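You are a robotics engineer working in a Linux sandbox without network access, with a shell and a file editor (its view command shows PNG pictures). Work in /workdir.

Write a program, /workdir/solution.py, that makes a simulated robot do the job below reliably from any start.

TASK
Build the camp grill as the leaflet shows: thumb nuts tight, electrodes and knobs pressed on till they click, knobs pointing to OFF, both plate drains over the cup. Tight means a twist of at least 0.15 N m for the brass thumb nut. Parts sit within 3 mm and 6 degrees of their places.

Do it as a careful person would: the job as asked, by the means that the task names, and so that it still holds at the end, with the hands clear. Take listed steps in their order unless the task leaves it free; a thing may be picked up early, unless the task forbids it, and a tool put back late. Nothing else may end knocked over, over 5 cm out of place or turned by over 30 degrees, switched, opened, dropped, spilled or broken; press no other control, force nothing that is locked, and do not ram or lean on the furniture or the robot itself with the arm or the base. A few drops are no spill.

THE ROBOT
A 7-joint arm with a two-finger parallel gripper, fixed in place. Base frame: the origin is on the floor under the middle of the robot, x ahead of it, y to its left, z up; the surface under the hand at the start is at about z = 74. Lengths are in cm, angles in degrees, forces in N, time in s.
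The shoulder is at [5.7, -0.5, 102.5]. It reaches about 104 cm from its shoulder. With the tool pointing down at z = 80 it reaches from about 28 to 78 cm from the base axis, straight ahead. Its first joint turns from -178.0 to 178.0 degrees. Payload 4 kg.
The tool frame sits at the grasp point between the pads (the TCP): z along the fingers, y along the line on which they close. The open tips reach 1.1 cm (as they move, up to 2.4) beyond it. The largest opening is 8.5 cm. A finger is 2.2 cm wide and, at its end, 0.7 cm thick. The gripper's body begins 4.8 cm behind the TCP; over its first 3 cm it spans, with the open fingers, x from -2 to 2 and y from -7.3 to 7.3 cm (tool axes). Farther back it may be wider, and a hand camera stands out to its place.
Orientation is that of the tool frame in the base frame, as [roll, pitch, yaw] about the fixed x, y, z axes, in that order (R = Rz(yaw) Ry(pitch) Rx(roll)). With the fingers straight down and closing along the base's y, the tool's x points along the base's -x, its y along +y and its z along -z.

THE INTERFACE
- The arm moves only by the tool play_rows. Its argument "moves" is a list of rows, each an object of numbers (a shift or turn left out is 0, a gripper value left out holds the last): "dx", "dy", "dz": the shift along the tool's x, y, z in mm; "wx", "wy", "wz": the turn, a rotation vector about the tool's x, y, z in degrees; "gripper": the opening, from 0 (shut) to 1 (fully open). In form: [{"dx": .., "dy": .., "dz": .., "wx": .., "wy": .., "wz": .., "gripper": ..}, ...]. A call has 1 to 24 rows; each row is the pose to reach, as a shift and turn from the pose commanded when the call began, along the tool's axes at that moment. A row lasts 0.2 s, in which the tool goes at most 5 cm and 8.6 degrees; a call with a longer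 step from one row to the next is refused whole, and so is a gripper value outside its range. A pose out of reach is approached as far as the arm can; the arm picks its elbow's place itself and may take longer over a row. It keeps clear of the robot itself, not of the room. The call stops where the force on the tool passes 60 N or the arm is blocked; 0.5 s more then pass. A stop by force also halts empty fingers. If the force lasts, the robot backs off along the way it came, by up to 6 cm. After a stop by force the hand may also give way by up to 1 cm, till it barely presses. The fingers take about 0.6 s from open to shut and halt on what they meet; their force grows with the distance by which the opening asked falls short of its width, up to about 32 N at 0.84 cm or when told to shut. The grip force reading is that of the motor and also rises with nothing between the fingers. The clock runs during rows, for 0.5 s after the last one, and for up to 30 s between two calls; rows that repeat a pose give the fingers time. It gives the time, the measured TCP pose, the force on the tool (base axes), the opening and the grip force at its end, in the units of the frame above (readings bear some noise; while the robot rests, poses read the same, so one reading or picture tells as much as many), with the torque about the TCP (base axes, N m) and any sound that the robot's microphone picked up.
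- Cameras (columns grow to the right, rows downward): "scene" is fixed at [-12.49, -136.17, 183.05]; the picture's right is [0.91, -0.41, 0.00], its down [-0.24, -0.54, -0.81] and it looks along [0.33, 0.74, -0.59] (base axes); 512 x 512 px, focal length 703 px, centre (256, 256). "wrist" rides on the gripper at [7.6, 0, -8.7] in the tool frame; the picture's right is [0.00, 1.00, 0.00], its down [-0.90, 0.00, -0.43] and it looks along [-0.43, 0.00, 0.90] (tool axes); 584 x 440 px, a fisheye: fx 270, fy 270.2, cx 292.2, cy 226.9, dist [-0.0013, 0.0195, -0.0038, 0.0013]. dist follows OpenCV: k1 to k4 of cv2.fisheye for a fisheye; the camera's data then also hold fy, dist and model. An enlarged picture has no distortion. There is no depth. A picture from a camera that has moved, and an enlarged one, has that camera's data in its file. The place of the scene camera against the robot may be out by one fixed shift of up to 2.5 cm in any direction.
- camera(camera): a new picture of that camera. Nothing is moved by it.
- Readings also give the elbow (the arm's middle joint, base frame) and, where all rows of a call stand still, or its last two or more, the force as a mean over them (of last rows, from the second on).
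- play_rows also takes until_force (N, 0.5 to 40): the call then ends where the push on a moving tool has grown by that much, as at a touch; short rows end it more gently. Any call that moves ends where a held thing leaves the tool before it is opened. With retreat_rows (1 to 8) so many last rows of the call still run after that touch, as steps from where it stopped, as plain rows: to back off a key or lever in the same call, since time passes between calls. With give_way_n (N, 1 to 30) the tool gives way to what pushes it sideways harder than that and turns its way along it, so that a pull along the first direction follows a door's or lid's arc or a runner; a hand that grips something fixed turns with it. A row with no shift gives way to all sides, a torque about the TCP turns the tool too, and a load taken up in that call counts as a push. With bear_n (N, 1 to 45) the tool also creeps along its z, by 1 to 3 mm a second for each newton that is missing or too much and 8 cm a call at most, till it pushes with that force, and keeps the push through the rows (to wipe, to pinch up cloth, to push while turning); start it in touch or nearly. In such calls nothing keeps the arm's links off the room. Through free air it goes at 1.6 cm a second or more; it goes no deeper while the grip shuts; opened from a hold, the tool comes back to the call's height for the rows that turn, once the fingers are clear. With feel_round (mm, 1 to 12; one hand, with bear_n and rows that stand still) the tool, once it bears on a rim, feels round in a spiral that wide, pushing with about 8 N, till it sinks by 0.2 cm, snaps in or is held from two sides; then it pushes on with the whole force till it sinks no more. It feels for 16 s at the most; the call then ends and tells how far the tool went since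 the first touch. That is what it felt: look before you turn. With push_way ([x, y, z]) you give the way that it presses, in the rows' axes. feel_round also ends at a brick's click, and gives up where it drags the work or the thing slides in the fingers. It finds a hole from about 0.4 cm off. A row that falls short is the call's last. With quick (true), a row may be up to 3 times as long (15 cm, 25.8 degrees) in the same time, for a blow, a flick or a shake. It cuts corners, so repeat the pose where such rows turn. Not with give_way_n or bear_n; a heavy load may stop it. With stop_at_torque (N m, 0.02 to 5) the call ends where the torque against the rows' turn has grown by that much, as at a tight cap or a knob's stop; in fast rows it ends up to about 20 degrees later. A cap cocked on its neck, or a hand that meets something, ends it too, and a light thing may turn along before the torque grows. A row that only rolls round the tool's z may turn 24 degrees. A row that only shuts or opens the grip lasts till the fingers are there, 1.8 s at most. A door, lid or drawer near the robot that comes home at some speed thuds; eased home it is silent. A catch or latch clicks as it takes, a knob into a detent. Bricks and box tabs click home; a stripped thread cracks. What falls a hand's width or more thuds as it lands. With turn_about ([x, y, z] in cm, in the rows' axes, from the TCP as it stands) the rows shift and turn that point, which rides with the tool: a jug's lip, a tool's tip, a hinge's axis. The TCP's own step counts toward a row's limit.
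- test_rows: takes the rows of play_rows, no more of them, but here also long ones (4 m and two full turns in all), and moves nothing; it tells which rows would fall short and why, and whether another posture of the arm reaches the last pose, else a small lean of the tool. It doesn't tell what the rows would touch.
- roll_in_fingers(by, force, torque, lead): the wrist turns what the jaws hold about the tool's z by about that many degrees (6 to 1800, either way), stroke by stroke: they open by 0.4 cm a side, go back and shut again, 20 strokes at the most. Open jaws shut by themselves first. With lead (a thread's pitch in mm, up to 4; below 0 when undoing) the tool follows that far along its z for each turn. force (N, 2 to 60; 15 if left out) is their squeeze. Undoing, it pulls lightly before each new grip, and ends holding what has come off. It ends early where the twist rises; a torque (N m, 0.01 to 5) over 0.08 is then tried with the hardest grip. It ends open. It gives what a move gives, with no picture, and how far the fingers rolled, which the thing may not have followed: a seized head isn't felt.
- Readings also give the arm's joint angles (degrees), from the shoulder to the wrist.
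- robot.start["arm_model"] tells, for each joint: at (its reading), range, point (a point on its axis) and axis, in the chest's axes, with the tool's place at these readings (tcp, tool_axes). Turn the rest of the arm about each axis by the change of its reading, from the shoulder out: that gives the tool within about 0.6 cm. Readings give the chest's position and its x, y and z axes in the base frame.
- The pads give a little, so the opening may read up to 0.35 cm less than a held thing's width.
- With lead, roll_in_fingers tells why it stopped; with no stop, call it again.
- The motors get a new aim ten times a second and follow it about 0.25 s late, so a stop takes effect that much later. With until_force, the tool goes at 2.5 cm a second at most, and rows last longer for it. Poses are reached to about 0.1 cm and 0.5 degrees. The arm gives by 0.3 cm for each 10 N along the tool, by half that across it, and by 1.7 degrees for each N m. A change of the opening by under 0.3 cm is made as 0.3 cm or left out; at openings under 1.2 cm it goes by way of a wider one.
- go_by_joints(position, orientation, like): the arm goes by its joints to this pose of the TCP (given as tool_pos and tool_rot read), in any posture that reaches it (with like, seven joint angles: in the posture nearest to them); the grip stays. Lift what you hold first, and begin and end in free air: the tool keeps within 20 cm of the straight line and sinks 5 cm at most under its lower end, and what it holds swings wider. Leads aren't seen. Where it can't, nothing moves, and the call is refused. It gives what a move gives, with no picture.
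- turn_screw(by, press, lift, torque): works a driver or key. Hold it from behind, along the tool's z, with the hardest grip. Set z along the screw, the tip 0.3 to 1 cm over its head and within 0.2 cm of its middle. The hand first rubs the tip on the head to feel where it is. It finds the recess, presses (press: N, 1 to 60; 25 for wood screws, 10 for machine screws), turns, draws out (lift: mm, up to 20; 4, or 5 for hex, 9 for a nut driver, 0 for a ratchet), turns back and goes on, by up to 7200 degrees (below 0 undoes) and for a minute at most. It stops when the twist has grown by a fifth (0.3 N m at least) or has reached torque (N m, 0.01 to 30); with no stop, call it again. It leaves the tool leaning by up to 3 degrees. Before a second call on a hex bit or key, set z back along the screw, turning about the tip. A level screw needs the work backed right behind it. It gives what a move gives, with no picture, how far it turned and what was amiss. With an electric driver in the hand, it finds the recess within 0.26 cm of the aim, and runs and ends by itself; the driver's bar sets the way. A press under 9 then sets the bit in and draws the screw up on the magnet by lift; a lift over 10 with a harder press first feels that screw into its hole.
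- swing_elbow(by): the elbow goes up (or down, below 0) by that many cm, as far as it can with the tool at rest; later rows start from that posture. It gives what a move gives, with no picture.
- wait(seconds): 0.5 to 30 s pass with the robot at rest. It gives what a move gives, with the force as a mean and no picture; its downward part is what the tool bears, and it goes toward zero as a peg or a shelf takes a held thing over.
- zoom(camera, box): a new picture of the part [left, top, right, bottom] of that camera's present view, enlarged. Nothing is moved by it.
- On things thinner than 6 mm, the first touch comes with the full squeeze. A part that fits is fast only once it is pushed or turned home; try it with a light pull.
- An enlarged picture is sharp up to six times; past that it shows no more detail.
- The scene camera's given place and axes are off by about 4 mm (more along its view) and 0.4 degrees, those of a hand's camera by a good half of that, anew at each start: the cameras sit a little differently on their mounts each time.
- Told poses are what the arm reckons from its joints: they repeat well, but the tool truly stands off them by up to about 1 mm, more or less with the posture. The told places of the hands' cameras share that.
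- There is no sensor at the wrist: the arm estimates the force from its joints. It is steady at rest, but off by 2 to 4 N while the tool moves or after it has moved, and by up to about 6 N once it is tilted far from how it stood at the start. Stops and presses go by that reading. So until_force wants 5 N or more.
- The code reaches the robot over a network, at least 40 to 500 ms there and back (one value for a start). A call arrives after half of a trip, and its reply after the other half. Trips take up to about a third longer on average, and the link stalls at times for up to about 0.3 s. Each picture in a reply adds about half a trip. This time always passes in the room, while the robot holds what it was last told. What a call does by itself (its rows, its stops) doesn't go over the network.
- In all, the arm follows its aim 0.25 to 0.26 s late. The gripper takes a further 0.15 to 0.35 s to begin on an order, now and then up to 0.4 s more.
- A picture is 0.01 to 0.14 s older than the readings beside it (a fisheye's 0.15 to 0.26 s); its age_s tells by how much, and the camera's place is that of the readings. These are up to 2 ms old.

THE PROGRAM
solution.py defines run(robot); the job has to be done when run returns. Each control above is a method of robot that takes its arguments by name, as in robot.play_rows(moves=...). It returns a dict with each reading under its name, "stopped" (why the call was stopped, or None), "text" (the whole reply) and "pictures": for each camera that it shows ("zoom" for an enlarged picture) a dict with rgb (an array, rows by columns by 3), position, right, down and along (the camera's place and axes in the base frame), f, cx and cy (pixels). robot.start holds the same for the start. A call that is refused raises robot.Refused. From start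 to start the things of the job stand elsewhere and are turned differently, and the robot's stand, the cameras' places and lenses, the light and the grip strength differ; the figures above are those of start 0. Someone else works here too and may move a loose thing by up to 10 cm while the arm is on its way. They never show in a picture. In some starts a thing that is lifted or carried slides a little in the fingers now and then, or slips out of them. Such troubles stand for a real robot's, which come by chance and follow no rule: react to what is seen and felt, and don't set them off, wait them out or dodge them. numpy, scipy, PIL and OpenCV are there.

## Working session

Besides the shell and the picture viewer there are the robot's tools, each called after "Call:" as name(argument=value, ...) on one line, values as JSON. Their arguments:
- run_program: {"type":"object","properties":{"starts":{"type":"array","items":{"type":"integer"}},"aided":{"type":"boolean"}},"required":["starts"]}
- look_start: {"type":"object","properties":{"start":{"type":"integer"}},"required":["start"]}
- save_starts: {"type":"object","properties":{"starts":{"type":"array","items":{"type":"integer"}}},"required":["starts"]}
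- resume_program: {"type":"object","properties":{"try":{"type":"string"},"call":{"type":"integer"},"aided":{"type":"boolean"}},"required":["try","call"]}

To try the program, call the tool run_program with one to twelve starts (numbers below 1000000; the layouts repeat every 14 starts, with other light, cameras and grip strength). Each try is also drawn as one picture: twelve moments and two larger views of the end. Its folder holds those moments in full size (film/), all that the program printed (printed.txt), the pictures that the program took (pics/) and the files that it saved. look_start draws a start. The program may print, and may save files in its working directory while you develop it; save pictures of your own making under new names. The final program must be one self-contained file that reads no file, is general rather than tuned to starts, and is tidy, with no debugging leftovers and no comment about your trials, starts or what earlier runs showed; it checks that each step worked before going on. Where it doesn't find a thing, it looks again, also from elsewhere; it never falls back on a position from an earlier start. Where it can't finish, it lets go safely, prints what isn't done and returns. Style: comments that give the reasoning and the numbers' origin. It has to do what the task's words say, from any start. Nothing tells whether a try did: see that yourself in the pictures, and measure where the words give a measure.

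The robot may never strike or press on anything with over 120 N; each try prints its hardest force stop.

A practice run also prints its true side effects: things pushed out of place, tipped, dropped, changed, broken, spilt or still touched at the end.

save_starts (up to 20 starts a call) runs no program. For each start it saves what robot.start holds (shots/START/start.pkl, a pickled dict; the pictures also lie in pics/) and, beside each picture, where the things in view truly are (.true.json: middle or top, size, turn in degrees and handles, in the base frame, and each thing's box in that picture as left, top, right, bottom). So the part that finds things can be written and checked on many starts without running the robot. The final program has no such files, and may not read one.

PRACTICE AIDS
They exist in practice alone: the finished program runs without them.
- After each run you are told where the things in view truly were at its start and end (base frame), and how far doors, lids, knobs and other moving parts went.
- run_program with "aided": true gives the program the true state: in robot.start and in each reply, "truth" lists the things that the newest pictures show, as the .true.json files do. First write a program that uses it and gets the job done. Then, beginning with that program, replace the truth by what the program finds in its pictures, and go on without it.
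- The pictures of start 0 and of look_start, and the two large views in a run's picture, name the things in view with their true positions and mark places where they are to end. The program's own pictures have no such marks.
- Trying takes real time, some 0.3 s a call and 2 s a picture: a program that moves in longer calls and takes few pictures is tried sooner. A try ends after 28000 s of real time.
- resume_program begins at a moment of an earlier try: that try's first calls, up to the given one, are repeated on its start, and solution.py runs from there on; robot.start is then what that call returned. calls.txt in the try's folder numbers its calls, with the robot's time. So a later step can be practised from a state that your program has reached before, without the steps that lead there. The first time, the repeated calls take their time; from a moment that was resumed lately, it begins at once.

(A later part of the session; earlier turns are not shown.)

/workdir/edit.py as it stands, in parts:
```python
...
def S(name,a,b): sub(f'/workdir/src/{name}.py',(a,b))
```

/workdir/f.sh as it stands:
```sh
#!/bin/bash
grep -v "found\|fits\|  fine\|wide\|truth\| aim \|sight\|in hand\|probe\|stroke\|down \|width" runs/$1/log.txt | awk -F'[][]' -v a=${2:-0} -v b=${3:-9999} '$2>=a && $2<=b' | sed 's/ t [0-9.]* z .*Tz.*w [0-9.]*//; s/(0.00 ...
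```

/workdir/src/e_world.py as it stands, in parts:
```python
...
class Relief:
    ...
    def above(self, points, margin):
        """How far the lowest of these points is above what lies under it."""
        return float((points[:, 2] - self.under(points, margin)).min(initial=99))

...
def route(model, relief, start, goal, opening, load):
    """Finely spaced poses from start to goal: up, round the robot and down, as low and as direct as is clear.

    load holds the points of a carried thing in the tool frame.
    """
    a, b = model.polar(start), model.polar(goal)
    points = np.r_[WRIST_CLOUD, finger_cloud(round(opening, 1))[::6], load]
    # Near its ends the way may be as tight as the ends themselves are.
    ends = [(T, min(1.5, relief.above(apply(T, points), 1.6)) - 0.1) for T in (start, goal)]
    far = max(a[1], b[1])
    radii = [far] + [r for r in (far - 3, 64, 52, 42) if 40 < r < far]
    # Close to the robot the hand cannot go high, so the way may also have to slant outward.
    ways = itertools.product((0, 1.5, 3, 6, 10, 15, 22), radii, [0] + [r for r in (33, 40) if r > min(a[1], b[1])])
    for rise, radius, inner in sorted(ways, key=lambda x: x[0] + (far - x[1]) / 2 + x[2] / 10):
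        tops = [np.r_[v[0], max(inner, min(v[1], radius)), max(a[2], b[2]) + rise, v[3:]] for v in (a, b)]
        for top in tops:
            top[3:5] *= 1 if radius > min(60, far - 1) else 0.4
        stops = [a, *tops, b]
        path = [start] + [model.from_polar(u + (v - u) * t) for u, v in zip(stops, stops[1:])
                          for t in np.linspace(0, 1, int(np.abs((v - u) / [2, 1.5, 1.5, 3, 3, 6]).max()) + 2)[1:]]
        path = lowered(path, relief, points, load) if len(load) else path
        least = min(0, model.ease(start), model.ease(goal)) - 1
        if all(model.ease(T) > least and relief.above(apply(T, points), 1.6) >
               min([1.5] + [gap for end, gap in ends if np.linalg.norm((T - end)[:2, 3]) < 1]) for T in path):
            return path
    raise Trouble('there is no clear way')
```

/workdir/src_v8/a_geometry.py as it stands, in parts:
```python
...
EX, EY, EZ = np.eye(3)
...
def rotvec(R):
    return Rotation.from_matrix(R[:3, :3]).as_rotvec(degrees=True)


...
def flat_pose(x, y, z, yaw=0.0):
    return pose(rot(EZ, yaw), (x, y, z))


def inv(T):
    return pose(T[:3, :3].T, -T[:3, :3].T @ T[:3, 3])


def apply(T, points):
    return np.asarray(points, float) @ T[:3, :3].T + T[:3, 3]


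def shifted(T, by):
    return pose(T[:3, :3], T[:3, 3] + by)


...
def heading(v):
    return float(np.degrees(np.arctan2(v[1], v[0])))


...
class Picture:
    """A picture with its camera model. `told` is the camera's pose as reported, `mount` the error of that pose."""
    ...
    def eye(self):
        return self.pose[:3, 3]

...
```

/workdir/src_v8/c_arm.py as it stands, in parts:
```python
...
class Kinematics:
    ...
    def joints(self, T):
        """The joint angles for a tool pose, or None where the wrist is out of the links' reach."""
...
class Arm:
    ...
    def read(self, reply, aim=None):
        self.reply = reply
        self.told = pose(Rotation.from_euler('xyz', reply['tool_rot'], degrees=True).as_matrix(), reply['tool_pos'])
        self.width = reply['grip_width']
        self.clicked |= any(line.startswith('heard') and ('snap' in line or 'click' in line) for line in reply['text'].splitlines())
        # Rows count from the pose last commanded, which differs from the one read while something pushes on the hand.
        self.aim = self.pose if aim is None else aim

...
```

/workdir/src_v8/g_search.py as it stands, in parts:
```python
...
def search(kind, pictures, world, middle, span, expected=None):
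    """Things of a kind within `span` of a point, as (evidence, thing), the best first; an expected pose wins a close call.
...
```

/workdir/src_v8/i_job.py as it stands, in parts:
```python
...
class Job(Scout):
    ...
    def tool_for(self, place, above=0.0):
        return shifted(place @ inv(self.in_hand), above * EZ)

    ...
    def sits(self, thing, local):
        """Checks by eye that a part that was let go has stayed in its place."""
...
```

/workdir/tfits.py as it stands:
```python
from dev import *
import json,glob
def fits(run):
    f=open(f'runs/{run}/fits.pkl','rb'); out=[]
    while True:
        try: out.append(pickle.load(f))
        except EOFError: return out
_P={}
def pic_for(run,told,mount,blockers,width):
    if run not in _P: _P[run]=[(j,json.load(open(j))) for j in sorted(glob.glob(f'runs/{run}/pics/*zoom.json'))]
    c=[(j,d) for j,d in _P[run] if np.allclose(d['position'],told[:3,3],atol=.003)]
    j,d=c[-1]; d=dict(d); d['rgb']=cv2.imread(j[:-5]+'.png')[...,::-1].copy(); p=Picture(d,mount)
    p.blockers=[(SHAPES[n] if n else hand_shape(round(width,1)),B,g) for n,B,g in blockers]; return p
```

```bash
cd /workdir && cat > tcd2.py <<'E'
from tfits import *
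import re
run=sys.argv[1]
t=open(f'runs/{run}/log.txt').read()
m=re.search(r'pads \(([^)]*)\)',t); off=np.eye(4); off[:3,3]=[float(x) for x in m.group(1).split()]
A=[];b=[];seen=set();N=[];Ts=[];Rs=[];K=[]
for n,kind,T,freedom,pivot,r,hand,width,pics in fits(run):
    if n in seen: continue
    seen.add(n); told=hand@inv(off); c=pics[-1][0]
    A.append(np.c_[told[:3,:3],np.eye(3)]); b.append(c[:3,3]-told[:3,3]); N.append(n); Ts.append(told); Rs.append(inv(told)@c); K.append(kind)
A=np.array(A);b=np.array(b)
x=np.linalg.lstsq(A.reshape(-1,6),b.ravel(),rcond=None)[0]
res=b-A@x
Rm=Rotation.from_matrix([R[:3,:3] for R in Rs]).mean().as_matrix()
for n,T,R,e,k in zip(N,Ts,Rs,res,K):
    print(n,k[:8].ljust(8),T[:3,3].round(0),round(heading(T[:3,0])),'res',e.round(2),'rot',(T[:3,:3]@Rotation.from_matrix(R[:3,:3]@Rm.T).as_rotvec(degrees=True)).round(2))
E
PYTHONPATH=.:$PYTHONPATH python3 tcd2.py 046_start82 | head -50
```

```text
31 burner   [29. 51. 84.] -82 res [-0.04 -0.   -0.01] rot [-0.02 -0.01  0.03]
33 burner   [29. 51. 84.] -82 res [ 0.01 -0.01  0.03] rot [0.   0.04 0.04]
42 burner   [44. 16. 82.] 3 res [-0.01 -0.01 -0.  ] rot [ 0.02 -0.01 -0.05]
49 box      [44. 16. 84.] 3 res [-0.01  0.02 -0.01] rot [ 0.    0.02 -0.01]
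51 burner   [25. 27. 84.] 85 res [ 0.01 -0.02  0.  ] rot [0.04 0.03 0.02]
60 burner   [43. 31. 82.] 3 res [ 0.01  0.   -0.  ] rot [-0.02 -0.03 -0.  ]
67 box      [43. 31. 84.] 3 res [-0.01 -0.03 -0.02] rot [ 0.05  0.05 -0.  ]
69 nut      [ 59. -15.  84.] -2 res [-0.    0.02  0.02] rot [-0.01 -0.07  0.  ]
77 nut      [51. 16. 84.] 33 res [ 0.02 -0.02 -0.  ] rot [-0.01 -0.06  0.01]
150 nut      [64. -1. 84.] 26 res [0.02 0.03 0.02] rot [-0.02  0.01  0.04]
159 nut      [50. 32. 84.] 33 res [ 0.06 -0.06 -0.01] rot [ 0.1   0.16 -0.05]
220 electrod [ 71. -21.  84.] -96 res [ 0.04 -0.02  0.02] rot [ 0.06 -0.04  0.  ]
228 electrod [64. -9. 78.] -98 res [-0.01  0.01 -0.  ] rot [ 0.02  0.   -0.03]
236 electrod [ 64. -10.  84.] 82 res [-0.01 -0.01  0.01] rot [-0.06 -0.05 -0.07]
245 electrod [42. 28. 82.] 93 res [-0.04  0.05  0.05] rot [ 0.08 -0.09  0.03]
255 electrod [33. -8. 84.] -24 res [-0.02 -0.02  0.02] rot [ 0.06 -0.05  0.02]
265 electrod [64. -8. 78.] 82 res [-0.01 -0.    0.  ] rot [ 0.02 -0.03  0.  ]
272 electrod [ 64. -10.  84.] 82 res [-0.01  0.02 -0.01] rot [-0.01 -0.05 -0.05]
282 electrod [43. 19. 82.] -88 res [-0.01 -0.02 -0.  ] rot [ 0.02 -0.06  0.03]
293 tent     [ 31. -17.  83.] -57 res [-0.02  0.02  0.01] rot [ 0.04 -0.07 -0.03]
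302 tent     [43. 16. 82.] 2 res [-0.01  0.02  0.03] rot [ 0.03 -0.06  0.03]
309 box      [44. 16. 85.] 2 res [ 0.03  0.01 -0.01] rot [-0.01 -0.    0.03]
311 tent     [32.  1. 83.] 4 res [-0.02 -0.02  0.04] rot [ 0.02 -0.07 -0.04]
319 tent     [44. 31. 82.] 3 res [0.01 0.02 0.01] rot [-0.    0.    0.01]
326 box      [44. 31. 85.] 3 res [-0.01  0.01  0.  ] rot [ 0.04 -0.01  0.04]
329 knob     [ 34. -28.  85.] -76 res [-0.01 -0.01  0.01] rot [ 0.04 -0.05 -0.  ]
342 knob     [32. 32. 86.] -177 res [-0.01 -0.03  0.  ] rot [ 0.04 -0.07 -0.05]
352 box      [32. 32. 88.] -177 res [-0.   -0.01 -0.01] rot [ 0.01  0.   -0.03]
356 knob     [ 43. -29.  85.] -18 res [-0.02 -0.02 -0.02] rot [-0.03 -0.01 -0.03]
366 knob     [33. 14. 86.] 3 res [-0.01  0.04 -0.01] rot [0.01 0.01 0.02]
376 box      [33. 14. 88.] 3 res [ 0.03 -0.02  0.02] rot [ 0.02  0.02 -0.05]
378 cup      [33. 66. 86.] 15 res [ 0.01  0.04 -0.04] rot [-0.03 -0.02 -0.05]
387 cup      [34. 23. 85.] 3 res [ 0.02  0.   -0.  ] rot [0.02 0.02 0.04]
394 box      [34. 23. 86.] 3 res [ 0.01 -0.    0.02] rot [ 0.01  0.05 -0.05]
396 flat pla [50. 61. 85.] -2 res [ 0.02 -0.01  0.04] rot [ 0.07 -0.03  0.01]
402 flat pla [50. 61. 80.] -2 res [-0.02  0.02 -0.01] rot [-0.06 -0.01 -0.01]
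406 flat pla [44. 39. 86.] 3 res [-0.   -0.02  0.03] rot [ 0.05  0.04 -0.05]
413 box      [44. 39. 89.] 3 res [-0.01 -0.01 -0.04] rot [-0.06  0.02 -0.05]
415 ribbed p [ 49. -11.  85.] 2 res [-0.01 -0.02  0.01] rot [ 0.04 -0.05 -0.02]
422 ribbed p [ 49. -11.  81.] 2 res [-0.01  0.01 -0.04] rot [-0.02  0.05 -0.02]
426 ribbed p [46.  8. 86.] 3 res [ 0.02  0.01 -0.  ] rot [-0.04  0.01 -0.03]
433 box      [46.  9. 88.] 2 res [-0.03 -0.01 -0.02] rot [-0.04 -0.01  0.03]
435 rack     [44. 69. 85.] 66 res [-0.01  0.02  0.  ] rot [-0.03 -0.05  0.02]
447 back gua [45. 44. 90.] -24 res [-0.   -0.02 -0.06] rot [-0.    0.07 -0.02]
456 back gua [57. 24. 91.] 93 res [ 0.   -0.01 -0.  ] rot [ 0.01 -0.04  0.01]
465 box      [48. 24. 90.] 93 res [ 0.   -0.03 -0.  ] rot [-0.    0.   -0.02]
474 box      [48. 24. 90.] 93 res [0.04 0.   0.02] rot [ 0.04 -0.01  0.  ]
483 box      [48. 24. 91.] 93 res [ 0.02 -0.03 -0.  ] rot [-0.   -0.02 -0.05]
487 side gua [47. 47. 90.] -24 res [0.01 0.02 0.01] rot [-0.02 -0.04  0.  ]
495 side gua [44. 42. 91.] 3 res [ 0.01 -0.04  0.01] rot [0.08 0.03 0.02]
```

```bash
cd /workdir && cat > e1.py <<'E'
from edit import *
S('c_arm','''    """Moves and pictures in terms of the pads' true pose, which is the told one times a fixed offset."""
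''','''    """Moves between poses of the TCP, and pictures from the hand."""
''')
S('c_arm','''        self.offset, self.mount = np.eye(4), np.eye(4)
''','''        self.mount = np.eye(4)  # the camera's error on its mount
''')
S('c_arm','self.camera = inv(self.told) @ self.lens.told','self.camera = inv(self.pose) @ self.lens.told')
S('c_arm','''        self.told = pose(Rotation.from_euler''','''        self.pose = pose(Rotation.from_euler''')
S('c_arm','''    @property
    def pose(self):
        return self.told @ self.offset

''','')
S('c_arm','step = self.offset @ inv(self.aim) @ T @ inv(self.offset)','step = inv(self.aim) @ T')
S('c_arm','''        told = T @ inv(self.offset)
        self.read(self.robot.go_by_joints(position=told[:3, 3].tolist(), like=self.model.joints(told).tolist(),
                                          orientation=Rotation.from_matrix(told[:3, :3]).as_euler('xyz', degrees=True).tolist()))''',
'''        self.read(self.robot.go_by_joints(position=T[:3, 3].tolist(), like=self.model.joints(T).tolist(),
                                          orientation=Rotation.from_matrix(T[:3, :3]).as_euler('xyz', degrees=True).tolist()))''')
S('c_arm','self.lens.told, self.lens.mount = self.told @ self.camera, self.mount','self.lens.told, self.lens.mount = self.pose @ self.camera, self.mount')
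S('c_arm','''        picture = Picture(data, self.mount)
''','''        picture = Picture(data, self.mount)
        # The camera's told place has an error of its own that does not turn with the hand; taken from the TCP's, it has none but the mount's.
        picture.told[:3, 3] = apply(self.pose, self.camera[:3, 3])
''')
S('i_job','''[0.15] * 3, [0.2] * 3]  # the mount is off by some 2.5 mm and 0.25 degrees in all''','''[0.2] * 3, [0.2] * 3]  # the mount is off by some 3 mm and 0.25 degrees in all''')
S('i_job','''        # The pads stand about 1 mm off the told pose, and it is they that have to meet the parts.
''','''        # The box, seen from afar, tells best how the camera is turned; the pads, close by and in a known place, where it sits.
''')
S('i_job','''            # Along the fingers, though, it is the camera that is in doubt, as it has seen the box only from above.
            deep = (inv(arm.told) @ T)[2, 3]
            arm.mount, box.pose = shifted(arm.mount, -deep * arm.camera[2, :3]), shifted(box.pose, deep * EZ)
            arm.aim = T @ flat_pose(0, 0, -deep)
            arm.offset = inv(arm.told) @ arm.aim
        log('mount', arm.mount[:3, 3], rotvec(arm.mount), 'pads', arm.offset[:3, 3], shown,''','''            error = (inv(arm.pose) @ T)[:3, 3]
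            arm.mount, box.pose = shifted(arm.mount, -error @ arm.camera[:3, :3]), shifted(box.pose, error[2] * EZ)
        log('mount', arm.mount[:3, 3], rotvec(arm.mount), 'paderr', (inv(arm.pose) @ T)[:3, 3], shown,''')
E
PYTHONPATH=.:$PYTHONPATH python3 e1.py; grep -n "def apply" -A4 src/a_geometry.py; grep -n "arm\.pose\b.*=\|self\.pose\b.*=" src/c_arm.py src/i_job.py | head -20; grep -h "press 30" -B6 -A4 runs/046_start78/log.txt runs/046_start84/log.txt | cut -c1-170
```

```text
55:def apply(T, points):
56-    return np.asarray(points, float) @ T[:3, :3].T + T[:3, 3]
57-
58-
59-def shifted(T, by):
src/c_arm.py:75:        self.pose = pose(Rotation.from_euler('xyz', reply['tool_rot'], degrees=True).as_matrix(), reply['tool_pos'])
src/i_job.py:160:        T, shown = fit(pads, arm.pose, [picture], np.diag([0.2, 0.2, 0.2, 0, 0, 0])[:3], keep=lambda p: (p[:, 0] > 0.6) | (abs(p[:, 1]) < 1.75))
[298] aim (0 0) (0.03 -0.02 1.70) (-0.36 0.27 -0.05)
[300] landed 1.06 (-0.01 -0.10) t 684.80 z 80.95 F (1.00 -0.40 1.60) Tz 0.18 w 1.28  S
[301] felt (-0.16 -0.04 0.23) t 688.70 z 80.13 F (-0.60 -0.40 1.40) Tz -0.08 w 1.28  S stopped in row 2: it sank and bears again, or is held from two sides; the commanded
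[302] press 10 t 690.50 z 80.13 F (0.30 -0.50 1.40) Tz -0.01 w 1.28  S
[303] press 15 t 692.80 z 80.10 F (0.20 0.30 1.30) Tz -0.06 w 1.28  S
[304] press 21 t 695.60 z 80.10 F (2.40 -0.20 2.60) Tz 0.16 w 1.28  S
[306] press 30 t 701.00 z 80.01 F (0.80 0.30 -0.70) Tz -0.06 w 1.28  
[308] take electrode (14) (-5.62 43.81 80.39 0.00 0.00 -56.33) -> (-5.40 43.89 80.36 0.00 0.00 -71.45)
[310] fits (0.48) (1)
[310] inspect electrode (0.19 0.15 0.22) (0.00 0.00 5.01) 0.48
[313] down -0.00 (-0.03 0.06 -0.00)
--
[281] sight (0.11 0.15 0.02) -0.09 0.52
[282] aim (0 0) (0.03 -0.04 1.82) (-0.22 0.06 -0.03)
[284] landed 0.46 (-0.02 0.09) t 658.70 z 80.29 F (1.10 -0.40 0.90) Tz -0.07 w 1.28  S
[285] press 10 t 660.40 z 80.24 F (0.70 0.30 0.80) Tz 0.06 w 1.28  S
[286] press 15 t 662.50 z 80.22 F (2.70 1.50 1.00) Tz 0.06 w 1.28  S
[287] press 21 t 665.10 z 80.10 F (2.50 0.90 0.10) Tz -0.02 w 1.28  S
[289] press 30 t 670.50 z 80.10 F (1.50 -1.10 0.30) Tz 0.14 w 1.28  
[291] take electrode (14) (3.03 37.06 80.38 0.00 0.00 71.68) -> (2.90 36.94 80.36 0.00 0.00 71.95)
[294] fits (0.56) (1)
[294] inspect electrode (-0.02 -0.08 0.09) (0.00 0.00 2.80) 0.56
[296] down -0.00 (-0.01 -0.04 -0.00)
```

```bash
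cd /workdir && grep -h "felt" runs/04[56]_start*/log.txt runs/03[679]_start*/log.txt | cut -c1-260 | sed 's/the tool//g' | head -40; grep -h "'landed\|landed" runs/046_start80/log.txt | cut -c1-150
```

```text
[367] felt (0.57 -0.32 1.19) t 878.80 z 85.97 F (-0.40 -0.40 4.00) Tz -0.01 w 1.27   chest axes: [[1.0, 0.0, 0.0001], [0.0, 1.0, 0.0], [-0.0001, 0.0, 1.0]]
[253] felt (-0.03 -0.09 0.01) t 687.90 z 79.86 F (-0.50 0.60 1.60) Tz 0.10 w 1.28 heard S stopped in row 2: it sank and bears again, or is held from two sides; the commanded pose is now the measured one
[254] felt (-0.12 -0.26 0.15) t 609.50 z 79.96 F (-2.60 -0.50 5.50) Tz -0.51 w 1.27  S stopped in row 2: it sank and bears again, or is held from two sides; the commanded pose is now the measured one
[334] felt (0.21 -0.18 0.14) t 811.00 z 79.93 F (-0.60 0.70 1.60) Tz 0.03 w 1.28  S stopped in row 2: it sank and bears again, or is held from two sides; the commanded pose is now the measured one
[364] felt (-0.21 0.06 0.53) t 787.40 z 82.23 F (1.10 2.30 2.00) Tz 0.13 w 2.07  S stopped in row 2: it sank and bears again, or is held from two sides; the commanded pose is now the measured one
[166] felt (-0.07 0.00 0.57) t 411.90 z 82.16 F (0.90 0.50 2.30) Tz 0.15 w 2.07  S stopped in row 2: it sank and bears again, or is held from two sides; the commanded pose is now the measured one
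[301] felt (-0.16 -0.04 0.23) t 688.70 z 80.13 F (-0.60 -0.40 1.40) Tz -0.08 w 1.28  S stopped in row 2: it sank and bears again, or is held from two sides; the commanded pose is now the measured one
[275] felt (-0.04 0.05 0.73) t 688.30 z 80.83 F (2.80 -1.70 9.50) Tz 0.19 w 1.29   chest axes: [[1.0, 0.0, 0.0001], [0.0, 1.0, 0.0001], [-0.0001, -0.0001, 1.0]]
[282] felt (0.48 0.49 -0.30) t 704.00 z 79.40 F (0.80 0.10 1.10) Tz 0.11 w 1.29  S stopped in row 2: it sank and bears again, or is held from two sides; the commanded pose is now the measured one
[249] felt (-0.09 0.13 0.16) t 612.50 z 80.40 F (13.00 2.40 6.30) Tz 0.17 w 1.29   chest axes: [[1.0, 0.0, -0.0002], [0.0, 1.0, 0.0], [0.0002, 0.0, 1.0]]
[274] felt (0.05 -0.18 0.25) t 671.70 z 79.88 F (2.60 -1.00 1.80) Tz 0.08 w 1.29  S stopped in row 2: it sank and bears again, or is held from two sides; the commanded pose is now the measured one
[222] felt (-0.04 -0.20 0.32) t 609.60 z 79.87 F (2.60 1.60 4.00) Tz 0.21 w 1.30  S stopped in row 2: it sank and bears again, or is held from two sides; the commanded pose is now the measured one
[301] felt (-0.22 -0.03 -0.07) t 787.30 z 80.07 F (0.60 3.10 1.70) Tz -0.15 w 1.28  S stopped in row 2: it sank and bears again, or is held from two sides; the commanded pose is now the measured one
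[80] felt (-0.06 0.04 0.50) t 187.20 z 82.16 F (0.40 0.00 0.80) Tz 0.19 w 2.08  S stopped in row 2: it sank and bears again, or is held from two sides; the commanded pose is now the measured one
[154] felt (-0.16 -0.01 0.52) t 375.90 z 82.18 F (-0.20 0.90 0.30) Tz 0.19 w 2.08  S stopped in row 2: it sank and bears again, or is held from two sides; the commanded pose is now the measured one
[158] felt (-0.09 -0.02 0.54) t 424.20 z 82.12 F (-1.00 0.50 2.00) Tz 0.14 w 2.07  S stopped in row 2: it sank and bears again, or is held from two sides; the commanded pose is now the measured one
[241] felt (-0.07 -0.20 1.20) t 583.40 z 81.20 F (2.50 3.00 7.20) Tz -0.38 w 1.29   chest axes: [[1.0, 0.0, 0.0001], [0.0, 1.0, 0.0], [-0.0001, 0.0, 1.0]]
[156] felt (-0.05 -0.01 0.58) t 395.60 z 82.15 F (0.50 0.50 -0.20) Tz -0.16 w 2.08  S stopped in row 2: it sank and bears again, or is held from two sides; the commanded pose is now the measured one
[81] felt (-0.06 0.01 0.54) t 222.30 z 82.09 F (-0.50 0.70 8.60) Tz -0.19 w 2.08   chest axes: [[1.0, 0.0, 0.0002], [0.0, 1.0, 0.0], [-0.0002, 0.0, 1.0]]
[42] landed -0.06 (-0.03 0.05) t 111.10 z 79.83 F (0.40 0.40 0.40) Tz 0.07 w 1.80  S
[61] landed 0.25 (0.02 0.01) t 150.70 z 80.35 F (-1.20 0.80 0.60) Tz 0.00 w 1.77  S
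[79] landed 0.59 (-0.06 -0.01) t 183.50 z 82.22 F (-0.50 0.30 0.50) Tz 0.16 w 2.07  S
[163] landed 0.59 (-0.04 -0.02) t 393.40 z 82.14 F (-0.70 0.80 2.20) Tz 0.22 w 2.07  S
[234] landed 0.18 (0.02 -0.03) t 579.00 z 79.92 F (-1.80 0.00 0.80) Tz -0.15 w 1.29  S
[274] landed 1.08 (0.03 -0.01) t 671.00 z 81.18 F (0.00 -0.20 0.60) Tz 0.16 w 1.29  S
[281] landed 1.20 (0.02 0.09) t 695.90 z 80.90 F (-0.60 -0.10 0.50) Tz 0.29 w 1.29  S
```

```bash
cd /workdir && grep -E "^\[(30[0-7])\]" runs/046_start78/replies.txt | cut -c1-330;  grep -E "^\[(28[4-9]|290)\]" runs/046_start84/replies.txt | cut -c1-330; W=170 ./f.sh 046_start78 308 330;  W=170 ./f.sh 046_start84 291 312
```

```text
[300] play_rows 10 {'until_force': 5} 684.80 (49.69 -6.56 80.95) (-176.00 45.90 -88.70) F (1.00 -0.40 1.60) T (-0.23 0.05 0.18) w 1.28 J (-26 52 14 94 -50 75 -21) (stopped in row 3: the force on the tool changed by as much as was asked; the commanded pose now lies on the ro)
[301] play_rows 2 {'bear_n': 9, 'feel_round': 3, 'push_way': [0.7199735590195466, 0.05063347593739979, 0.6921519525561021]} 688.70 (49.54 -6.50 80.13) (-176.00 47.30 -88.30) F (-0.60 -0.40 1.40) T (-0.11 -0.08 -0.08) w 1.28 J (-27 54 14 93 -51 76 -20) (the tool went since the first touch: [-0.16, 0.09, -0.8] stopped in row 2: it
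[302] play_rows 14 {'until_force': 10} 690.50 (49.54 -6.51 80.13) (-175.80 47.50 -88.10) F (0.30 -0.50 1.40) T (-0.13 -0.02 -0.01) w 1.28 J (-27 54 13 93 -51 76 -20) (stopped in row 6: the force on the tool changed by as much as was asked; the commanded pose now lies on the ro)
[303] play_rows 14 {'until_force': 15} 692.80 (49.55 -6.52 80.10) (-175.50 48.10 -87.70) F (0.20 0.30 1.30) T (-0.20 -0.06 -0.06) w 1.28 J (-27 55 13 93 -51 76 -20) (stopped in row 8: the force on the tool changed by as much as was asked; the commanded pose now lies on the ro)
[304] play_rows 14 {'until_force': 21} 695.60 (49.57 -6.51 80.10) (-175.60 48.00 -87.60) F (2.40 -0.20 2.60) T (-0.14 0.15 0.16) w 1.28 J (-27 55 13 93 -50 76 -20) (stopped in row 12: the force on the tool changed by as much as was asked; the commanded pose now lies on the r)
[305] play_rows 14 {'until_force': 30} 699.00 (49.54 -6.50 79.77) (-174.90 48.60 -87.40) F (-1.40 0.20 29.00) T (0.27 0.09 -0.01) w 1.28 J (-28 55 13 93 -51 76 -19) ()
[306] play_rows 7 {} 701.00 (49.50 -6.46 80.01) (-175.60 47.30 -88.10) F (0.80 0.30 -0.70) T (-0.12 -0.08 -0.06) w 1.28 J (-27 54 13 94 -51 75 -20) ()
[307] play_rows 1 {} 702.10 (49.42 -6.54 80.04) (-175.60 47.30 -88.10) F (0.80 -1.10 -0.10) T (-0.01 0.09 0.09) w 2.15 J (-27 54 13 94 -51 75 -20) ()
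[284] play_rows 7 {'until_force': 5} 658.70 (43.00 -0.24 80.29) (179.70 45.90 -87.30) F (1.10 -0.40 0.90) T (0.24 0.04 -0.07) w 1.28 J (-23 48 12 108 -49 68 -17) (stopped in row 3: the force on the tool changed by as much as was asked; the commanded pose now lies on the ro)
[285] play_rows 14 {'until_force': 10} 660.40 (43.04 -0.22 80.24) (179.70 46.00 -87.20) F (0.70 0.30 0.80) T (0.50 0.10 0.06) w 1.28 J (-23 49 12 108 -49 68 -17) (stopped in row 6: the force on the tool changed by as much as was asked; the commanded pose now lies on the ro)
[286] play_rows 14 {'until_force': 15} 662.50 (43.04 -0.23 80.22) (179.80 46.30 -87.20) F (2.70 1.50 1.00) T (0.41 0.01 0.06) w 1.28 J (-23 49 11 108 -49 68 -17) (stopped in row 7: the force on the tool changed by as much as was asked; the commanded pose now lies on the ro)
[287] play_rows 14 {'until_force': 21} 665.10 (43.05 -0.23 80.10) (-180.00 46.20 -86.90) F (2.50 0.90 0.10) T (0.38 0.18 -0.02) w 1.28 J (-23 49 11 108 -49 68 -17) (stopped in row 10: the force on the tool changed by as much as was asked; the commanded pose now lies on the r)
[288] play_rows 14 {'until_force': 30} 668.50 (43.03 -0.22 79.43) (-180.00 46.90 -86.80) F (1.50 -0.30 21.90) T (0.69 0.29 0.15) w 1.28 J (-24 50 11 107 -49 68 -16) ()
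[289] play_rows 7 {} 670.50 (43.01 -0.36 80.10) (179.50 45.80 -87.40) F (1.50 -1.10 0.30) T (0.30 0.06 0.14) w 1.28 J (-23 49 11 108 -49 67 -17) ()
[290] play_rows 1 {} 671.60 (43.02 -0.35 80.10) (179.50 45.80 -87.30) F (1.40 -1.10 0.40) T (0.29 0.06 0.11) w 2.16 J (-23 49 11 108 -49 67 -17) ()
[308] take electrode (14) (-5.62 43.81 80.39 0.00 0.00 -56.33) -> (-5.40 43.89 80.36 0.00 0.00 -71.45)
[310] inspect electrode (0.19 0.15 0.22) (0.00 0.00 5.01) 0.48
[322] landed 0.26 (0.03 -0.07)  S
[323] press 10  S
[324] press 15 heard S
[326] take tent (8) (-49.94 67.91 76.27 0.00 0.00 -41.96) -> (-11.82 42.85 80.67 0.00 0.00 9.97)
[328] inspect tent (0.05 -0.04 0.00) (0.00 0.00 -0.17) 0.81
[291] take electrode (14) (3.03 37.06 80.38 0.00 0.00 71.68) -> (2.90 36.94 80.36 0.00 0.00 71.95)
[294] inspect electrode (-0.02 -0.08 0.09) (0.00 0.00 2.80) 0.56
[305] landed 0.05 (0.01 -0.03)  S
[306] press 10  S
[307] press 15 heard S
[309] take tent (8) (-50.24 58.14 76.27 0.00 0.00 -49.90) -> (-4.58 35.39 80.67 0.00 0.00 4.43)
```

```bash
cd /workdir && cat > e2.py <<'E'
from edit import *
S('i_job','''                height = (arm.pose - self.tool_for(aim))[2, 3]
                aim = shifted(aim, (arm.pose - self.tool_for(aim))[:3, 3] * (1, 1, 0))
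''','''                off = (arm.pose - self.tool_for(aim))[:3, 3]
                height, aim = off[2], shifted(aim, off * (1, 1, 0))
                borne = np.linalg.norm(off[:2]) < 0.4  # further out than the spiral reaches, it has slid off the rim
''')
E
PYTHONPATH=.:$PYTHONPATH python3 e2.py; W=190 ./f.sh 046_start87 480 760 | grep -v "truth" | cut -c1-200 | head -70; cat src/f_plans.py
```

```text
[483] inspect side guard (-0.01 -0.40 0.01) (-3.91 -2.08 -1.45) 0.79
[489] TROUBLE it slipped out of the fingers  S
[503] examine side guard 1.09 (35.89 62.58 75.47) (-0.01 -0.00 -0.03) tilt 86.75
[509] examine side guard 1.08 (35.89 62.57 75.49) (-0.00 -0.01 0.02) tilt 86.42
[513] drawn 0.00 (64.46 69.35 78.37 0.00 0.00 0.00) (6.93 -4.00 0.00) 0 got (6.74 -3.70 -0.33) (0.49 0.10 0.10)  
[520] examine side guard 1.07 (42.70 59.09 75.07) (3.45 -1.64 -0.26) tilt 81.71
[524] drawn 0.00 (58.15 69.57 77.89 0.00 0.00 60.00) (-5.00 0.00 0.00) 0 got (-4.49 0.08 -0.03) (0.37 -0.71 -0.10)  
[531] examine side guard 1.01 (38.13 59.25 75.00) (-2.34 0.11 -0.05) tilt 81.77
[535] drawn 0.00 (60.94 66.17 78.02 0.00 0.00 90.58) (-8.00 0.00 0.00) 0 got (-7.75 0.14 -0.05) (0.11 -0.63 0.00)  
[542] examine side guard 1.02 (30.32 59.20 74.89) (-3.95 -0.13 -0.09) tilt 78.59
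[546] drawn 0.00 (67.66 64.00 77.67 0.00 0.00 -60.00) (-1.25 -2.17 0.00) 0 got (-1.05 -1.92 -0.05) (0.87 -0.49 0.00)  
[553] examine side guard 1.01 (29.16 57.10 74.87) (-0.65 -1.16 0.01) tilt 79.00
[557] drawn 0.00 (67.92 61.62 77.73 0.00 0.00 60.00) (1.25 2.17 0.00) 0 got (1.23 2.24 -0.55) (0.04 -0.22 0.00)  
[564] examine side guard 1.04 (30.31 59.46 74.53) (0.53 1.24 -0.07) tilt 83.77
[568] drawn 0.00 (68.22 65.54 77.12 0.00 0.00 -90.47) (8.00 0.00 0.00) 0 got (7.90 0.23 -0.05) (0.41 -0.06 0.10)  
[575] examine side guard 0.69 (38.22 59.70 74.60) (3.96 0.12 0.10) tilt 85.34
[579] drawn 0.00 (61.55 63.86 77.85 0.03 -20.00 -29.91) (-6.93 -4.00 0.00) 0 got (-6.64 -3.73 -0.08) (0.60 -0.46 -0.31)  
[586] examine side guard 0.78 (31.45 55.93 74.58) (-3.48 -1.91 -0.00) tilt 85.32
[590] drawn 0.00 (69.22 59.82 77.31 0.00 0.00 -3.69) (4.33 2.50 0.00) 0 got (4.16 2.53 -0.51) (-0.21 -0.23 0.20)  
[597] examine side guard 0.60 (35.60 58.44 74.18) (2.07 1.24 -0.15) tilt 89.98
[601] drawn 0.00 (67.55 65.48 77.06 -1.54 -19.94 -64.42) (-6.00 -10.39 0.00) 0 got (-5.82 -9.91 -0.26) (0.80 -0.48 0.04)  
[602] TROUBLE the hand cannot get at the side guard  
[610] examine side guard 0.54 (32.58 56.41 74.15) (-0.13 2.90 0.10) tilt 91.02
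[614] drawn 0.00 (68.38 60.68 76.82 0.00 0.00 26.39) (-4.00 6.93 0.00) 0 got (-3.67 6.89 -0.02) (0.33 -0.37 -0.50)  
[621] examine side guard 0.73 (28.88 62.86 74.14) (-1.87 3.02 -0.02) tilt 88.80
[626] drawn 0.00 (69.57 65.57 76.80 0.00 0.00 90.42) (-0.00 -12.00 0.00) 0 got (-0.42 -10.82 0.01) (1.20 -0.22 0.20)  
[633] examine side guard 0.63 (28.35 53.74 74.07) (-0.32 -3.73 -0.09) tilt 92.25
[637] drawn 0.00 (68.20 55.54 76.92 -0.27 -20.00 29.22) (10.39 -6.00 0.00) 0 got (11.71 -0.95 -0.00) (1.21 -0.52 16.23)  
[644] examine side guard 0.63 (39.99 52.58 74.31) (6.09 -0.88 0.22) tilt 90.99
[648] drawn 0.00 (60.68 62.74 77.31 -1.24 -19.96 -63.56) (-12.00 0.00 0.00) 0 got (-11.69 0.11 -0.07) (0.47 -0.34 -0.12)  
[655] examine side guard 0.55 (28.19 52.79 74.11) (-5.95 0.14 -0.17) tilt 89.87
[661] drawn 0.00 (67.19 57.27 76.72 0.00 0.00 120.00) (0.00 -8.00 0.00) 0 got (-0.00 -7.53 -0.03) (0.62 -0.12 0.00)  
[669] examine side guard 0.73 (28.28 45.14 74.17) (0.09 -3.90 0.08) tilt 90.65
[673] drawn 8.53 (64.53 51.30 75.35 0.00 0.00 36.83) (-3.71 -3.07 0.00) (0.00 0.00 -61.28) got (-3.66 -2.97 -0.08) (0.03 -0.23 -60.90) heard 
[680] examine side guard 0.94 (23.66 42.48 74.17) (0.21 -0.13 0.08) tilt 89.79
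[684] drawn 8.53 (66.77 47.09 75.35 0.00 0.00 -25.40) (0.04 -0.59 0.00) (0.00 0.00 -31.29) got (0.14 -0.68 -0.04) (0.04 -0.32 -31.30)  
[691] examine side guard 1.13 (23.57 42.27 74.14) (0.06 -0.10 0.02) tilt 89.93
[691] take fallen side guard Grasp 0.30 (73.36 44.44 74.15 -86.76 -23.78 15.44) -> (43.01 57.91 86.60 10.76 10.45 -45.85) tilt 0.00
[705] landed -0.01 (0.01 0.01)  S
[711] check side guard (0.05 0.01 0.04) (-0.15 -0.18 0.04) 0.84
[715] inspect rack (-0.02 -0.66 0.00) (0.00 0.00 -4.28) 0.33
[715] TROUBLE the rack is not where it was  
[719] inspect rack (-0.01 -0.66 0.00) (0.00 0.00 -4.21) 0.41
[724] slid -0.01  
[728] inspect rack (-0.02 -0.01 0.00) (0.00 0.00 -0.21) 0.40


# ---------------------------------------------------------------- grasps, and the moves that take a thing to its place

class Grasp:
    """A tool pose in a thing's frame, on a part of it that is `width` across. `cost` ranks it among the others."""

    def __init__(self, point, camera_heading, lean, width, lowest, cost=0.0, rest=np.eye(4), final=True, roll=0.0, slack=0.9):
        # A lean turns the tool about the closing line, above 0 with the camera up. The pads' lowest corner comes down
        # to `lowest`, and the stretch of the pads that lies at the point's height is centred on the point.
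        R = hand_down(camera_heading) @ rot(EY, lean)
        end, ahead = tip(width), towards(camera_heading)
        outline = np.array([(-1.1, 0, end - PAD_LENGTH), (-1.1, 0, end), (1.1, 0, end), (1.1, 0, end - PAD_LENGTH)]) @ R.T
        outline = np.linspace(outline, np.roll(outline, -1, axis=0), 80).reshape(-1, 3)
        lift = lowest - outline[:, 2].min()
        along = outline[np.abs(outline[:, 2] + lift - point[2]) < 0.03] @ ahead
        place = np.array([point[0], point[1], lift]) - (along.min() + along.max()) / 2 * ahead
        self.pose = inv(rest) @ turned(pose(R, place), rot(ahead, roll), np.array(point))
        self.width, self.final, self.roll = width, final, abs(roll)
        self.gap = width + slack  # the opening on the way in and out
        self.cost = cost + abs(lean) / 10 + abs(roll) / 3


def plate_grasps(s):
    """A side wall is pinched down to the plate's floor, abreast of its weight. The inner one is free only for the first plate."""
    walls = [((-s * 7.4, 0.6, 1.9), 90, 0), ((s * 7.4, 0.6, 1.9), 90, 6)] + [((0, 9.35, 1.9), 0, 10)] * (s > 0)  # ribs run up to the back wall
    return [Grasp(point, way + turn, lean, 0.35, 1.1, cost + abs(lean) / 10)
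            for point, way, cost in walls for turn in (0, 180) for lean in (0, 10, -10, 20, 30)]


def guard_grasps():
    return [Grasp((-lean / 15, 0, 7.0), 0, lean, 0.3, 6.0, abs(lean) / 30, slack=1.9) for lean in (0, 15, -15, 30, 40)]


# Grasps that are not `final` cannot set the part into the grill; they serve to fetch it from afar or to turn it.
GRASPS = {
    'burner': [Grasp((0, y, 0), way, lean, 1.8, lowest, cost + (y < -1) * 2 + (way < 0) * 2, roll=roll) for y in (-0.9, -3) for way in (90, -90)
               for lean in (0, -12, 12, -25, 25) for roll, lowest, cost in ((0, -0.65, 0), (0, -0.4, 1), (-6, -0.4, 1), (6, -0.4, 1))],
    'nut': [Grasp((0, 0, 1.5), 0, 0, 2.15, 0.95)] + [Grasp((0, 0, 1.3), 0, lean, 2.15, 0.3, final=False) for lean in (-15, 15, 30, 42, 54)],
    # Lying, the electrode is taken from over its pin, so that the hand is still above it once it stands.
    'electrode': [Grasp((0, y, 0.65), -90 * np.sign(lean), lean, 1.3, 0.12, cost - abs(lean) / 10, LYING)
                  for lean, y, cost in ((-40, 1.2, 1), (-35, 1.25, 1.5), (50, 1.05, 1), (57, 1.05, 1.5))] +
                 [Grasp((0, 0.85, 0.65), way, lean, 1.3, 0.15, 0, LYING, False) for way in (90, -90) for lean in (0, -15, 15, 30, 42)] +
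                 [Grasp((0, 0, 1.0), 0, lean, 1.3, 0.3) for lean in (0, 12, 24)] +
                 [Grasp((0, 0.85, 0.65), way, 0, 1.3, 0.35, 0, LYING, False, roll) for way in (90, -90) for roll in (-10, 10)],
    'tent': [Grasp((0, y, 0.7), 90, lean, 4.82, lowest, abs(y) / 2 + cost, slack=slack) for y in (0, -1.6, 1.6) for lean in (0, -12, 15, 30)
             for lowest, slack, cost in ((0.15, 1.0, 0), (0.4, 0.6, 4))],
    'knob': [Grasp((0, -0.1, 2.3), way, lean, 1.14, 1.78, final=abs(lean) < 20) for way in (90, -90) for lean in (0, 15, 30)] +
            [Grasp((0, 0, 0.6), way, lean, 3.82, 0.15, 2, final=False) for way in range(0, 360, 45) for lean in (0, 20, 35, 48)],
    'cup': [Grasp((0, 0, 3.0), 90, lean, 5.6, 2.3) for lean in (0, 12)] +
           [Grasp((0, 0, 2.5), way, lean, width, 1.5, 1, final=False) for way, width in ((90, 5.6), (0, 3.8)) for lean in (0, 20, 35, 48)],
    'flat plate': plate_grasps(1), 'ribbed plate': plate_grasps(-1),
    'back guard': guard_grasps(), 'side guard': guard_grasps(),
    # First the rack's outer cheeks, with the pads' tips stopping short of the guard behind; then the inner ones, for when it is empty.
    'rack': [Grasp((x, y, 1.4), 90, lean, 1.6, 0.15) for x in (-4, 4) for lean, y in ((30, -5.15), (42, -5.3))] +
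            [Grasp((x, y, 1.5), 90, lean, 1.6, 0.8, final=False) for x in (-4, 4) for y in (-1.75, 1.75) for lean in (0, 15, 30, 42)],
}
# How many turns about its own z leave a thing the same.
TWINS = {'nut': 6, 'electrode': 24, 'tent': 2, 'cup': 2, 'back guard': 2, 'side guard': 2, 'rack': 2}
HOVER = 7.0
RUN_UP = 4.0  # the fingers come at a fallen part along their own length, from this far

# One pick and place. `base` is the box or the wooden block where the part ends up in one of them, and None on the table.
Move = collections.namedtuple('Move', 'grasp start end base')


def backed(tool):
    return shifted(tool, -RUN_UP * tool[:3, 2])


def effort(model, relief, tool, opening):
    """What it costs to have the hand at a pose, for being near things or near the joints' limits; infinite where it cannot be."""
    ease = min(model.ease(tool), model.ease(shifted(tool, HOVER * EZ)))
    room = relief.room(tool, opening) if ease > 0 else None
    return np.inf if room is None else 4 * (0.8 - room) + max(0, 25 - ease) / 6 + abs(model.polar(tool)[5]) / 300


def holds(model, relief, kind, place, final=False, fallen=False):
    """For each grasp that works on a thing at this place: its cost there, and the twin of the pose that goes with it."""
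    count, found = TWINS.get(kind, 1), {}
    # A guard has 4 degrees of play in its rack and its clips; leaning it by 3 lets the arm reach 2 cm further.
    place, leans = (upright(place), (0, -3, 3)) if kind in GUARDS and angle(place[:3, 2], EZ) < 8 else (place, (0,))
    twins = [(place @ pose(rot(EZ, 360 * k / count) @ rot(EX, lean)), abs(lean)) for k in range(count) for lean in leans]
    for index, grasp in enumerate(GRASPS[kind]):
        for T, extra in twins if grasp.final or not final else ():
            tool = T @ grasp.pose
            roll = abs(angle(tool[:3, 1], EZ) - 90)
            if tool[2, 2] < 0.1 and relief.room(backed(tool), grasp.gap) is not None if fallen else roll < grasp.roll + 7.5 and tool[2, 2] < -0.5:
                cost = grasp.cost / 2 + extra + effort(model, relief, tool, grasp.gap) + fallen * roll / 15
                if cost < found.get(index, (np.inf,))[0]:
                    found[index] = cost, T
    return found


def bare_spots(world, model, relief, thing):
    """Four places in easy reach with room for the fingers, preferably where the table was seen to be free of unlisted things."""
    reach, spots = np.linalg.norm((world.bare - model.column)[:, :2], axis=1), []
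    disc = np.concatenate([circle(0, 0, 0.1, r) for r in np.arange(0, min(thing.shape.radius, 3.5) + 3, 1.5)])
    for spot in world.bare[np.argsort(np.abs(reach - 56) + 0.15 * np.linalg.norm(world.bare - thing.middle, axis=1) + 10 * ~world.plain)]:
        if len(spots) < 4 and all(np.linalg.norm(spot - other) > 9 for other in spots) and relief.above(spot + disc, 1.6) > 0:
            spots.append(spot)
    return spots


def fits_in(relief, kind, T, margin=0.8):
    return relief.above(apply(T, thing_cloud(kind)), margin) > -0.2


def resting_places(world, model, relief, thing):
    """Where a thing may be set down on its way, to be taken afresh: on the table, or an electrode in the block."""
    rest = LYING if thing.kind == 'electrode' else flat_pose(0, 0, -thing.shape.corners[:, 2].min())
    spots = [] if thing.kind in GUARDS else bare_spots(world, model, relief, thing)
    places = [flat_pose(*spot, heading(spot - model.column) + yaw) @ rest for spot in spots for yaw in range(0, 360, 45)]
    # Slanting pads reach a little below the electrode's shoulder, so it is left to sink the last bit by itself.
    holes = [(stand.pose @ flat_pose(x, 0, BLOCK_TOP + 0.5), stand) for stand in world.all('block') for x in (-BLOCK_HOLE_X, BLOCK_HOLE_X)]
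    return [(T, None) for T in places if fits_in(relief, thing.kind, T, 1.6)] + \
        [(T, stand) for T, stand in holes if thing.kind == 'electrode' and relief.above(T[None, :3, 3], 0.4) > 0]


def plan(world, model, thing, goal):
    """The cheapest chain of moves that brings a thing to its goal, as (cost, moves); each move costs 6 by itself."""
    relief = world.relief(thing)
    here, there = holds(model, relief, thing.kind, thing.pose, fallen=thing.fallen), holds(model, relief, thing.kind, goal, True)

    def joined(so_far, taken, set_down, base):
        cost, i = min(((taken[i][0] + set_down[i][0] + 6, i) for i in taken if i in set_down), default=(np.inf, None))
        return so_far[0] + cost, [] if i is None else so_far[1] + [Move(GRASPS[thing.kind][i], taken[i][1], set_down[i][1], base)]

    def cheapest(chains):
        return min(chains, key=lambda chain: chain[0])

    best = joined((0, []), here, there, world.box)
    if best[0] > 13 and here and there:
        stops = [(holds(model, relief, thing.kind, T), base) for T, base in resting_places(world, model, relief, thing)]
        once = [joined((0, []), here, *stop) for stop in stops]
        twice = [cheapest(joined(chain, before[0], *stop) for chain, before in zip(once, stops)) for stop in stops]
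        best = cheapest([best] + [joined(chain, stop[0], there, world.box) for chain, stop in zip(once + twice, stops * 2)])
    return best if np.isfinite(best[0]) else (np.inf, [])


def pair_up(world, model, places):
    """Pairs the loose parts of a step with its open places, as (cost, part, index of the place); 99 stands for no way."""
    loose = world.loose(dict(places))
    costs = {(thing, i): min(99, plan(world, model, thing, world.box.pose @ T)[0])
             for thing in loose for i, (kind, T) in enumerate(places) if thing.kind == kind}
    pairings = [[(costs.get((thing, i), 999), thing, i) for i, thing in enumerate(order)] for order in itertools.permutations(loose, len(places))]
    return sorted(min(pairings, key=lambda pairs: sum(pair[0] for pair in pairs)), key=lambda pair: pair[0])


def nearer_place(world, model, rack, guards):
    """The shortest clear slide that keeps the rack on the table and lets the hand reach all of its guards, as a move."""
    relief = world.relief(rack, *guards)
    here = holds(model, relief, 'rack', rack.pose, True)
    points = np.concatenate([apply(thing.pose, thing_cloud(thing.kind)) for thing in [rack] + guards]) + 0.1 * EZ
    home = heading(model.column - rack.middle)
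    slides = itertools.product(range(6, 27, 2), range(-75, 76, 15), range(-45, 46, 15))
    for far, way, turn in sorted(slides, key=lambda x: x[0] + abs(x[2]) / 4 + abs(x[1]) / 50):
        T = shifted(turned(rack.pose, rot(EZ, turn), rack.middle), far * towards(home + way))
        if world.on_table(apply(T, rack.shape.corners), -1).all() and \
                all(any(model.ease(shifted(T @ inv(rack.pose) @ upright(guard.pose) @ half @ grasp.pose, HOVER * EZ)) > 0
                        for grasp in GRASPS[guard.kind][:3] for half in HALF_TURNS) for guard in guards[::-1]) and \
                all(relief.above(apply(between(rack.pose, T, t) @ inv(rack.pose), points), 1.6) > 0 for t in np.linspace(0.3, 1, 8)):
            there = holds(model, relief, 'rack', T)
            for i in sorted(here, key=lambda i: here[i][0]):
                if i in there:
                    return Move(GRASPS['rack'][i], here[i][1], T @ inv(rack.pose) @ here[i][1], None)
    raise Trouble('the rack cannot be brought into reach')


def way_home(world, model, rack, home):
    """The slide that takes the empty rack furthest back to where it stood, now that the guards are up; after a mishap, the next best."""
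    relief, slides = world.relief(rack), []
    for i, (cost, start) in holds(model, relief, 'rack', rack.pose).items():
        grasp, end = GRASPS['rack'][i], min((home @ T for T in HALF_TURNS), key=lambda T: angle(T[:3, 0], start[:3, 0]))
        for share in (0.25, 0.5, 0.75, 1):
            cost = max(cost, effort(model, relief, between(start, end, share) @ grasp.pose, grasp.gap))
            slides += [(cost - 20 * share, Move(grasp, start, between(start, end, share), None))] if np.isfinite(cost) else []
    if not slides:
        raise Trouble('the hand cannot get at the rack')
    return sorted(slides, key=lambda slide: slide[0])[rack.mishaps % len(slides)][1]


# The leaflet's steps 2 to 9: the parts of each, with their poses in the box's frame.
STEPS = {
    'burners on their studs': [('burner', flat_pose(s * BURNER_X, STUD_Y - TAB_HOLE_Y, BURNER_Z)) for s in (-1, 1)],
    'thumb nuts tight': [('nut', flat_pose(s * BURNER_X, STUD_Y, BURNER_Z + 0.2)) for s in (-1, 1)],
    'electrodes clicked in': [('electrode', flat_pose(s * SOCKET_X, SOCKET_Y, SOCKET_TOP)) for s in (-1, 1)],
    'heat tents on their saddles': [('tent', flat_pose(s * BURNER_X, 0.11, SADDLE_TOP)) for s in (-1, 1)],
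    'knobs clicked on at OFF': [('knob', flat_pose(s * STEM_X, STEM_Y, DECK_TOP + 0.53)) for s in (-1, 1)],
    'drip cup in its recess': [('cup', flat_pose(0, RECESS_Y, RECESS_FLOOR))],
    'plates draining over the cup': [(kind, flat_pose(s * 7.7, 2.08, RIM_TOP - 0.8)) for kind, s in (('flat plate', -1), ('ribbed plate', 1))],
    'wind guards in their clips': [('back guard', flat_pose(0, BACK_SLOT_Y, CLIP_FLOOR))] +
                                  [('side guard', flat_pose(s * SIDE_SLOT_X, SIDE_SLOT_Y, CLIP_FLOOR, 90)) for s in (-1, 1)],
}
```

```bash
cd /workdir && cat > tslip.py <<'E'
import glob,re,sys
n=0;runs=0
for d in sorted(glob.glob('runs/0*_start*')):
    r=d.split('/')[1][:3]
    if r not in sys.argv[1:]: continue
    try: L=open(d+'/log.txt').read().splitlines()
    except: continue
    runs+=1; last=''
    for i,l in enumerate(L):
        m=re.search(r'take (fallen )?(\w+( guard| plate)?)',l)
        if m: last=m.group(2); k=int(l[1:l.index(']')])
        if 'TROUBLE it slipped' in l:
            n+=1; ex=[x for x in L[i+1:i+25] if ' examine ' in x]
            draws=0
            for x in L[i+1:]:
                if ' take ' in x and 'fallen' not in x: break
                draws+=' drawn ' in x
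            print(d[5:],last,'after',int(l[1:l.index(']')])-k,'draws',draws,ex[0].split('examine')[1][:75] if ex else '')
print(n,runs)
E
python3 tslip.py 036 037 039 045 046; grep -n "cradle" src/b_shapes.py | head; grep -n "def cradle_shape" -A10 src/b_shapes.py
```

```text
036_start43 nut after 9 draws 0  nut 1.07 (47.21 17.03 75.02) (0.00 0.06 0.04) tilt 179.14
036_start43 knob after 11 draws 0  knob 1.75 (-3.60 61.37 75.39) (-0.01 0.03 -0.01) tilt 0.08
036_start43 side guard after 10 draws 4  side guard 1.04 (38.38 55.52 74.08) (-0.00 0.03 -0.08) tilt 90.10
037_start55 nut after 12 draws 0  nut 0.66 (0.79 59.95 75.01) (-0.02 0.04 -0.05) tilt 1.84
037_start55 nut after 5 draws 0  nut 0.68 (0.72 59.93 74.99) (0.10 -0.00 -0.03) tilt 1.16
039_start56 nut after 8 draws 0  nut 0.62 (62.21 3.72 74.92) (-0.03 0.05 0.00) tilt 90.54
039_start56 nut after 7 draws 0  nut 0.67 (62.34 -1.47 74.97) (0.00 -0.03 0.01) tilt 91.08
039_start56 side guard after 10 draws 9  side guard 0.45 (45.50 20.33 78.14) (-0.01 -0.02 0.11) tilt 16.22
039_start60 back guard after 10 draws 0  back guard 0.98 (44.62 56.18 78.65) (0.00 -0.00 0.05) tilt 4.19
039_start61 cup after 8 draws 0  cup 0.91 (4.11 61.39 75.79) (0.07 0.00 -0.04) tilt 0.19
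039_start65 cup after 7 draws 0  cup 1.01 (38.40 56.26 75.75) (-0.17 0.05 0.05) tilt 0.19
039_start65 cup after 6 draws 0  cup 0.92 (38.60 55.56 75.79) (-0.03 -0.12 0.05) tilt 0.11
045_start66 ribbed plate after 7 draws 0  ribbed plate 2.53 (49.46 -24.31 75.38) (-0.04 -0.03 0.01) tilt 0.43
045_start70 knob after 8 draws 0  knob 2.13 (42.47 -18.50 75.44) (0.01 0.01 -0.11) tilt 0.51
046_start78 tent after 8 draws 0  tent 0.98 (38.86 -21.68 75.02) (-0.02 -0.06 -0.08) tilt 156.81
046_start78 flat plate after 11 draws 0  flat plate 1.32 (60.20 26.12 75.35) (-0.02 0.00 -0.00) tilt 0.62
046_start79 burner after 7 draws 0  burner 1.17 (46.32 30.96 75.51) (0.02 -0.03 0.13) tilt 9.38
046_start83 cup after 9 draws 0  cup 0.73 (10.78 44.20 75.75) (-0.09 0.02 0.13) tilt 0.39
046_start87 side guard after 11 draws 16  side guard 1.09 (35.89 62.58 75.47) (-0.01 -0.00 -0.03) tilt 86.75
046_start89 nut after 10 draws 0  nut 0.66 (16.14 56.85 75.00) (-0.03 -0.02 0.12) tilt 2.88
046_start89 side guard after 10 draws 0  side guard 0.95 (11.97 75.80 78.60) (0.01 -0.01 0.07) tilt 4.81
21 48
119:    'cradle': Shape([block(-5, 5, -6, 6, 0, 0.55)] + [block(a, b, y - 0.4, y + 0.4, 0.55, 1.38) for y in (-3, 3)
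```

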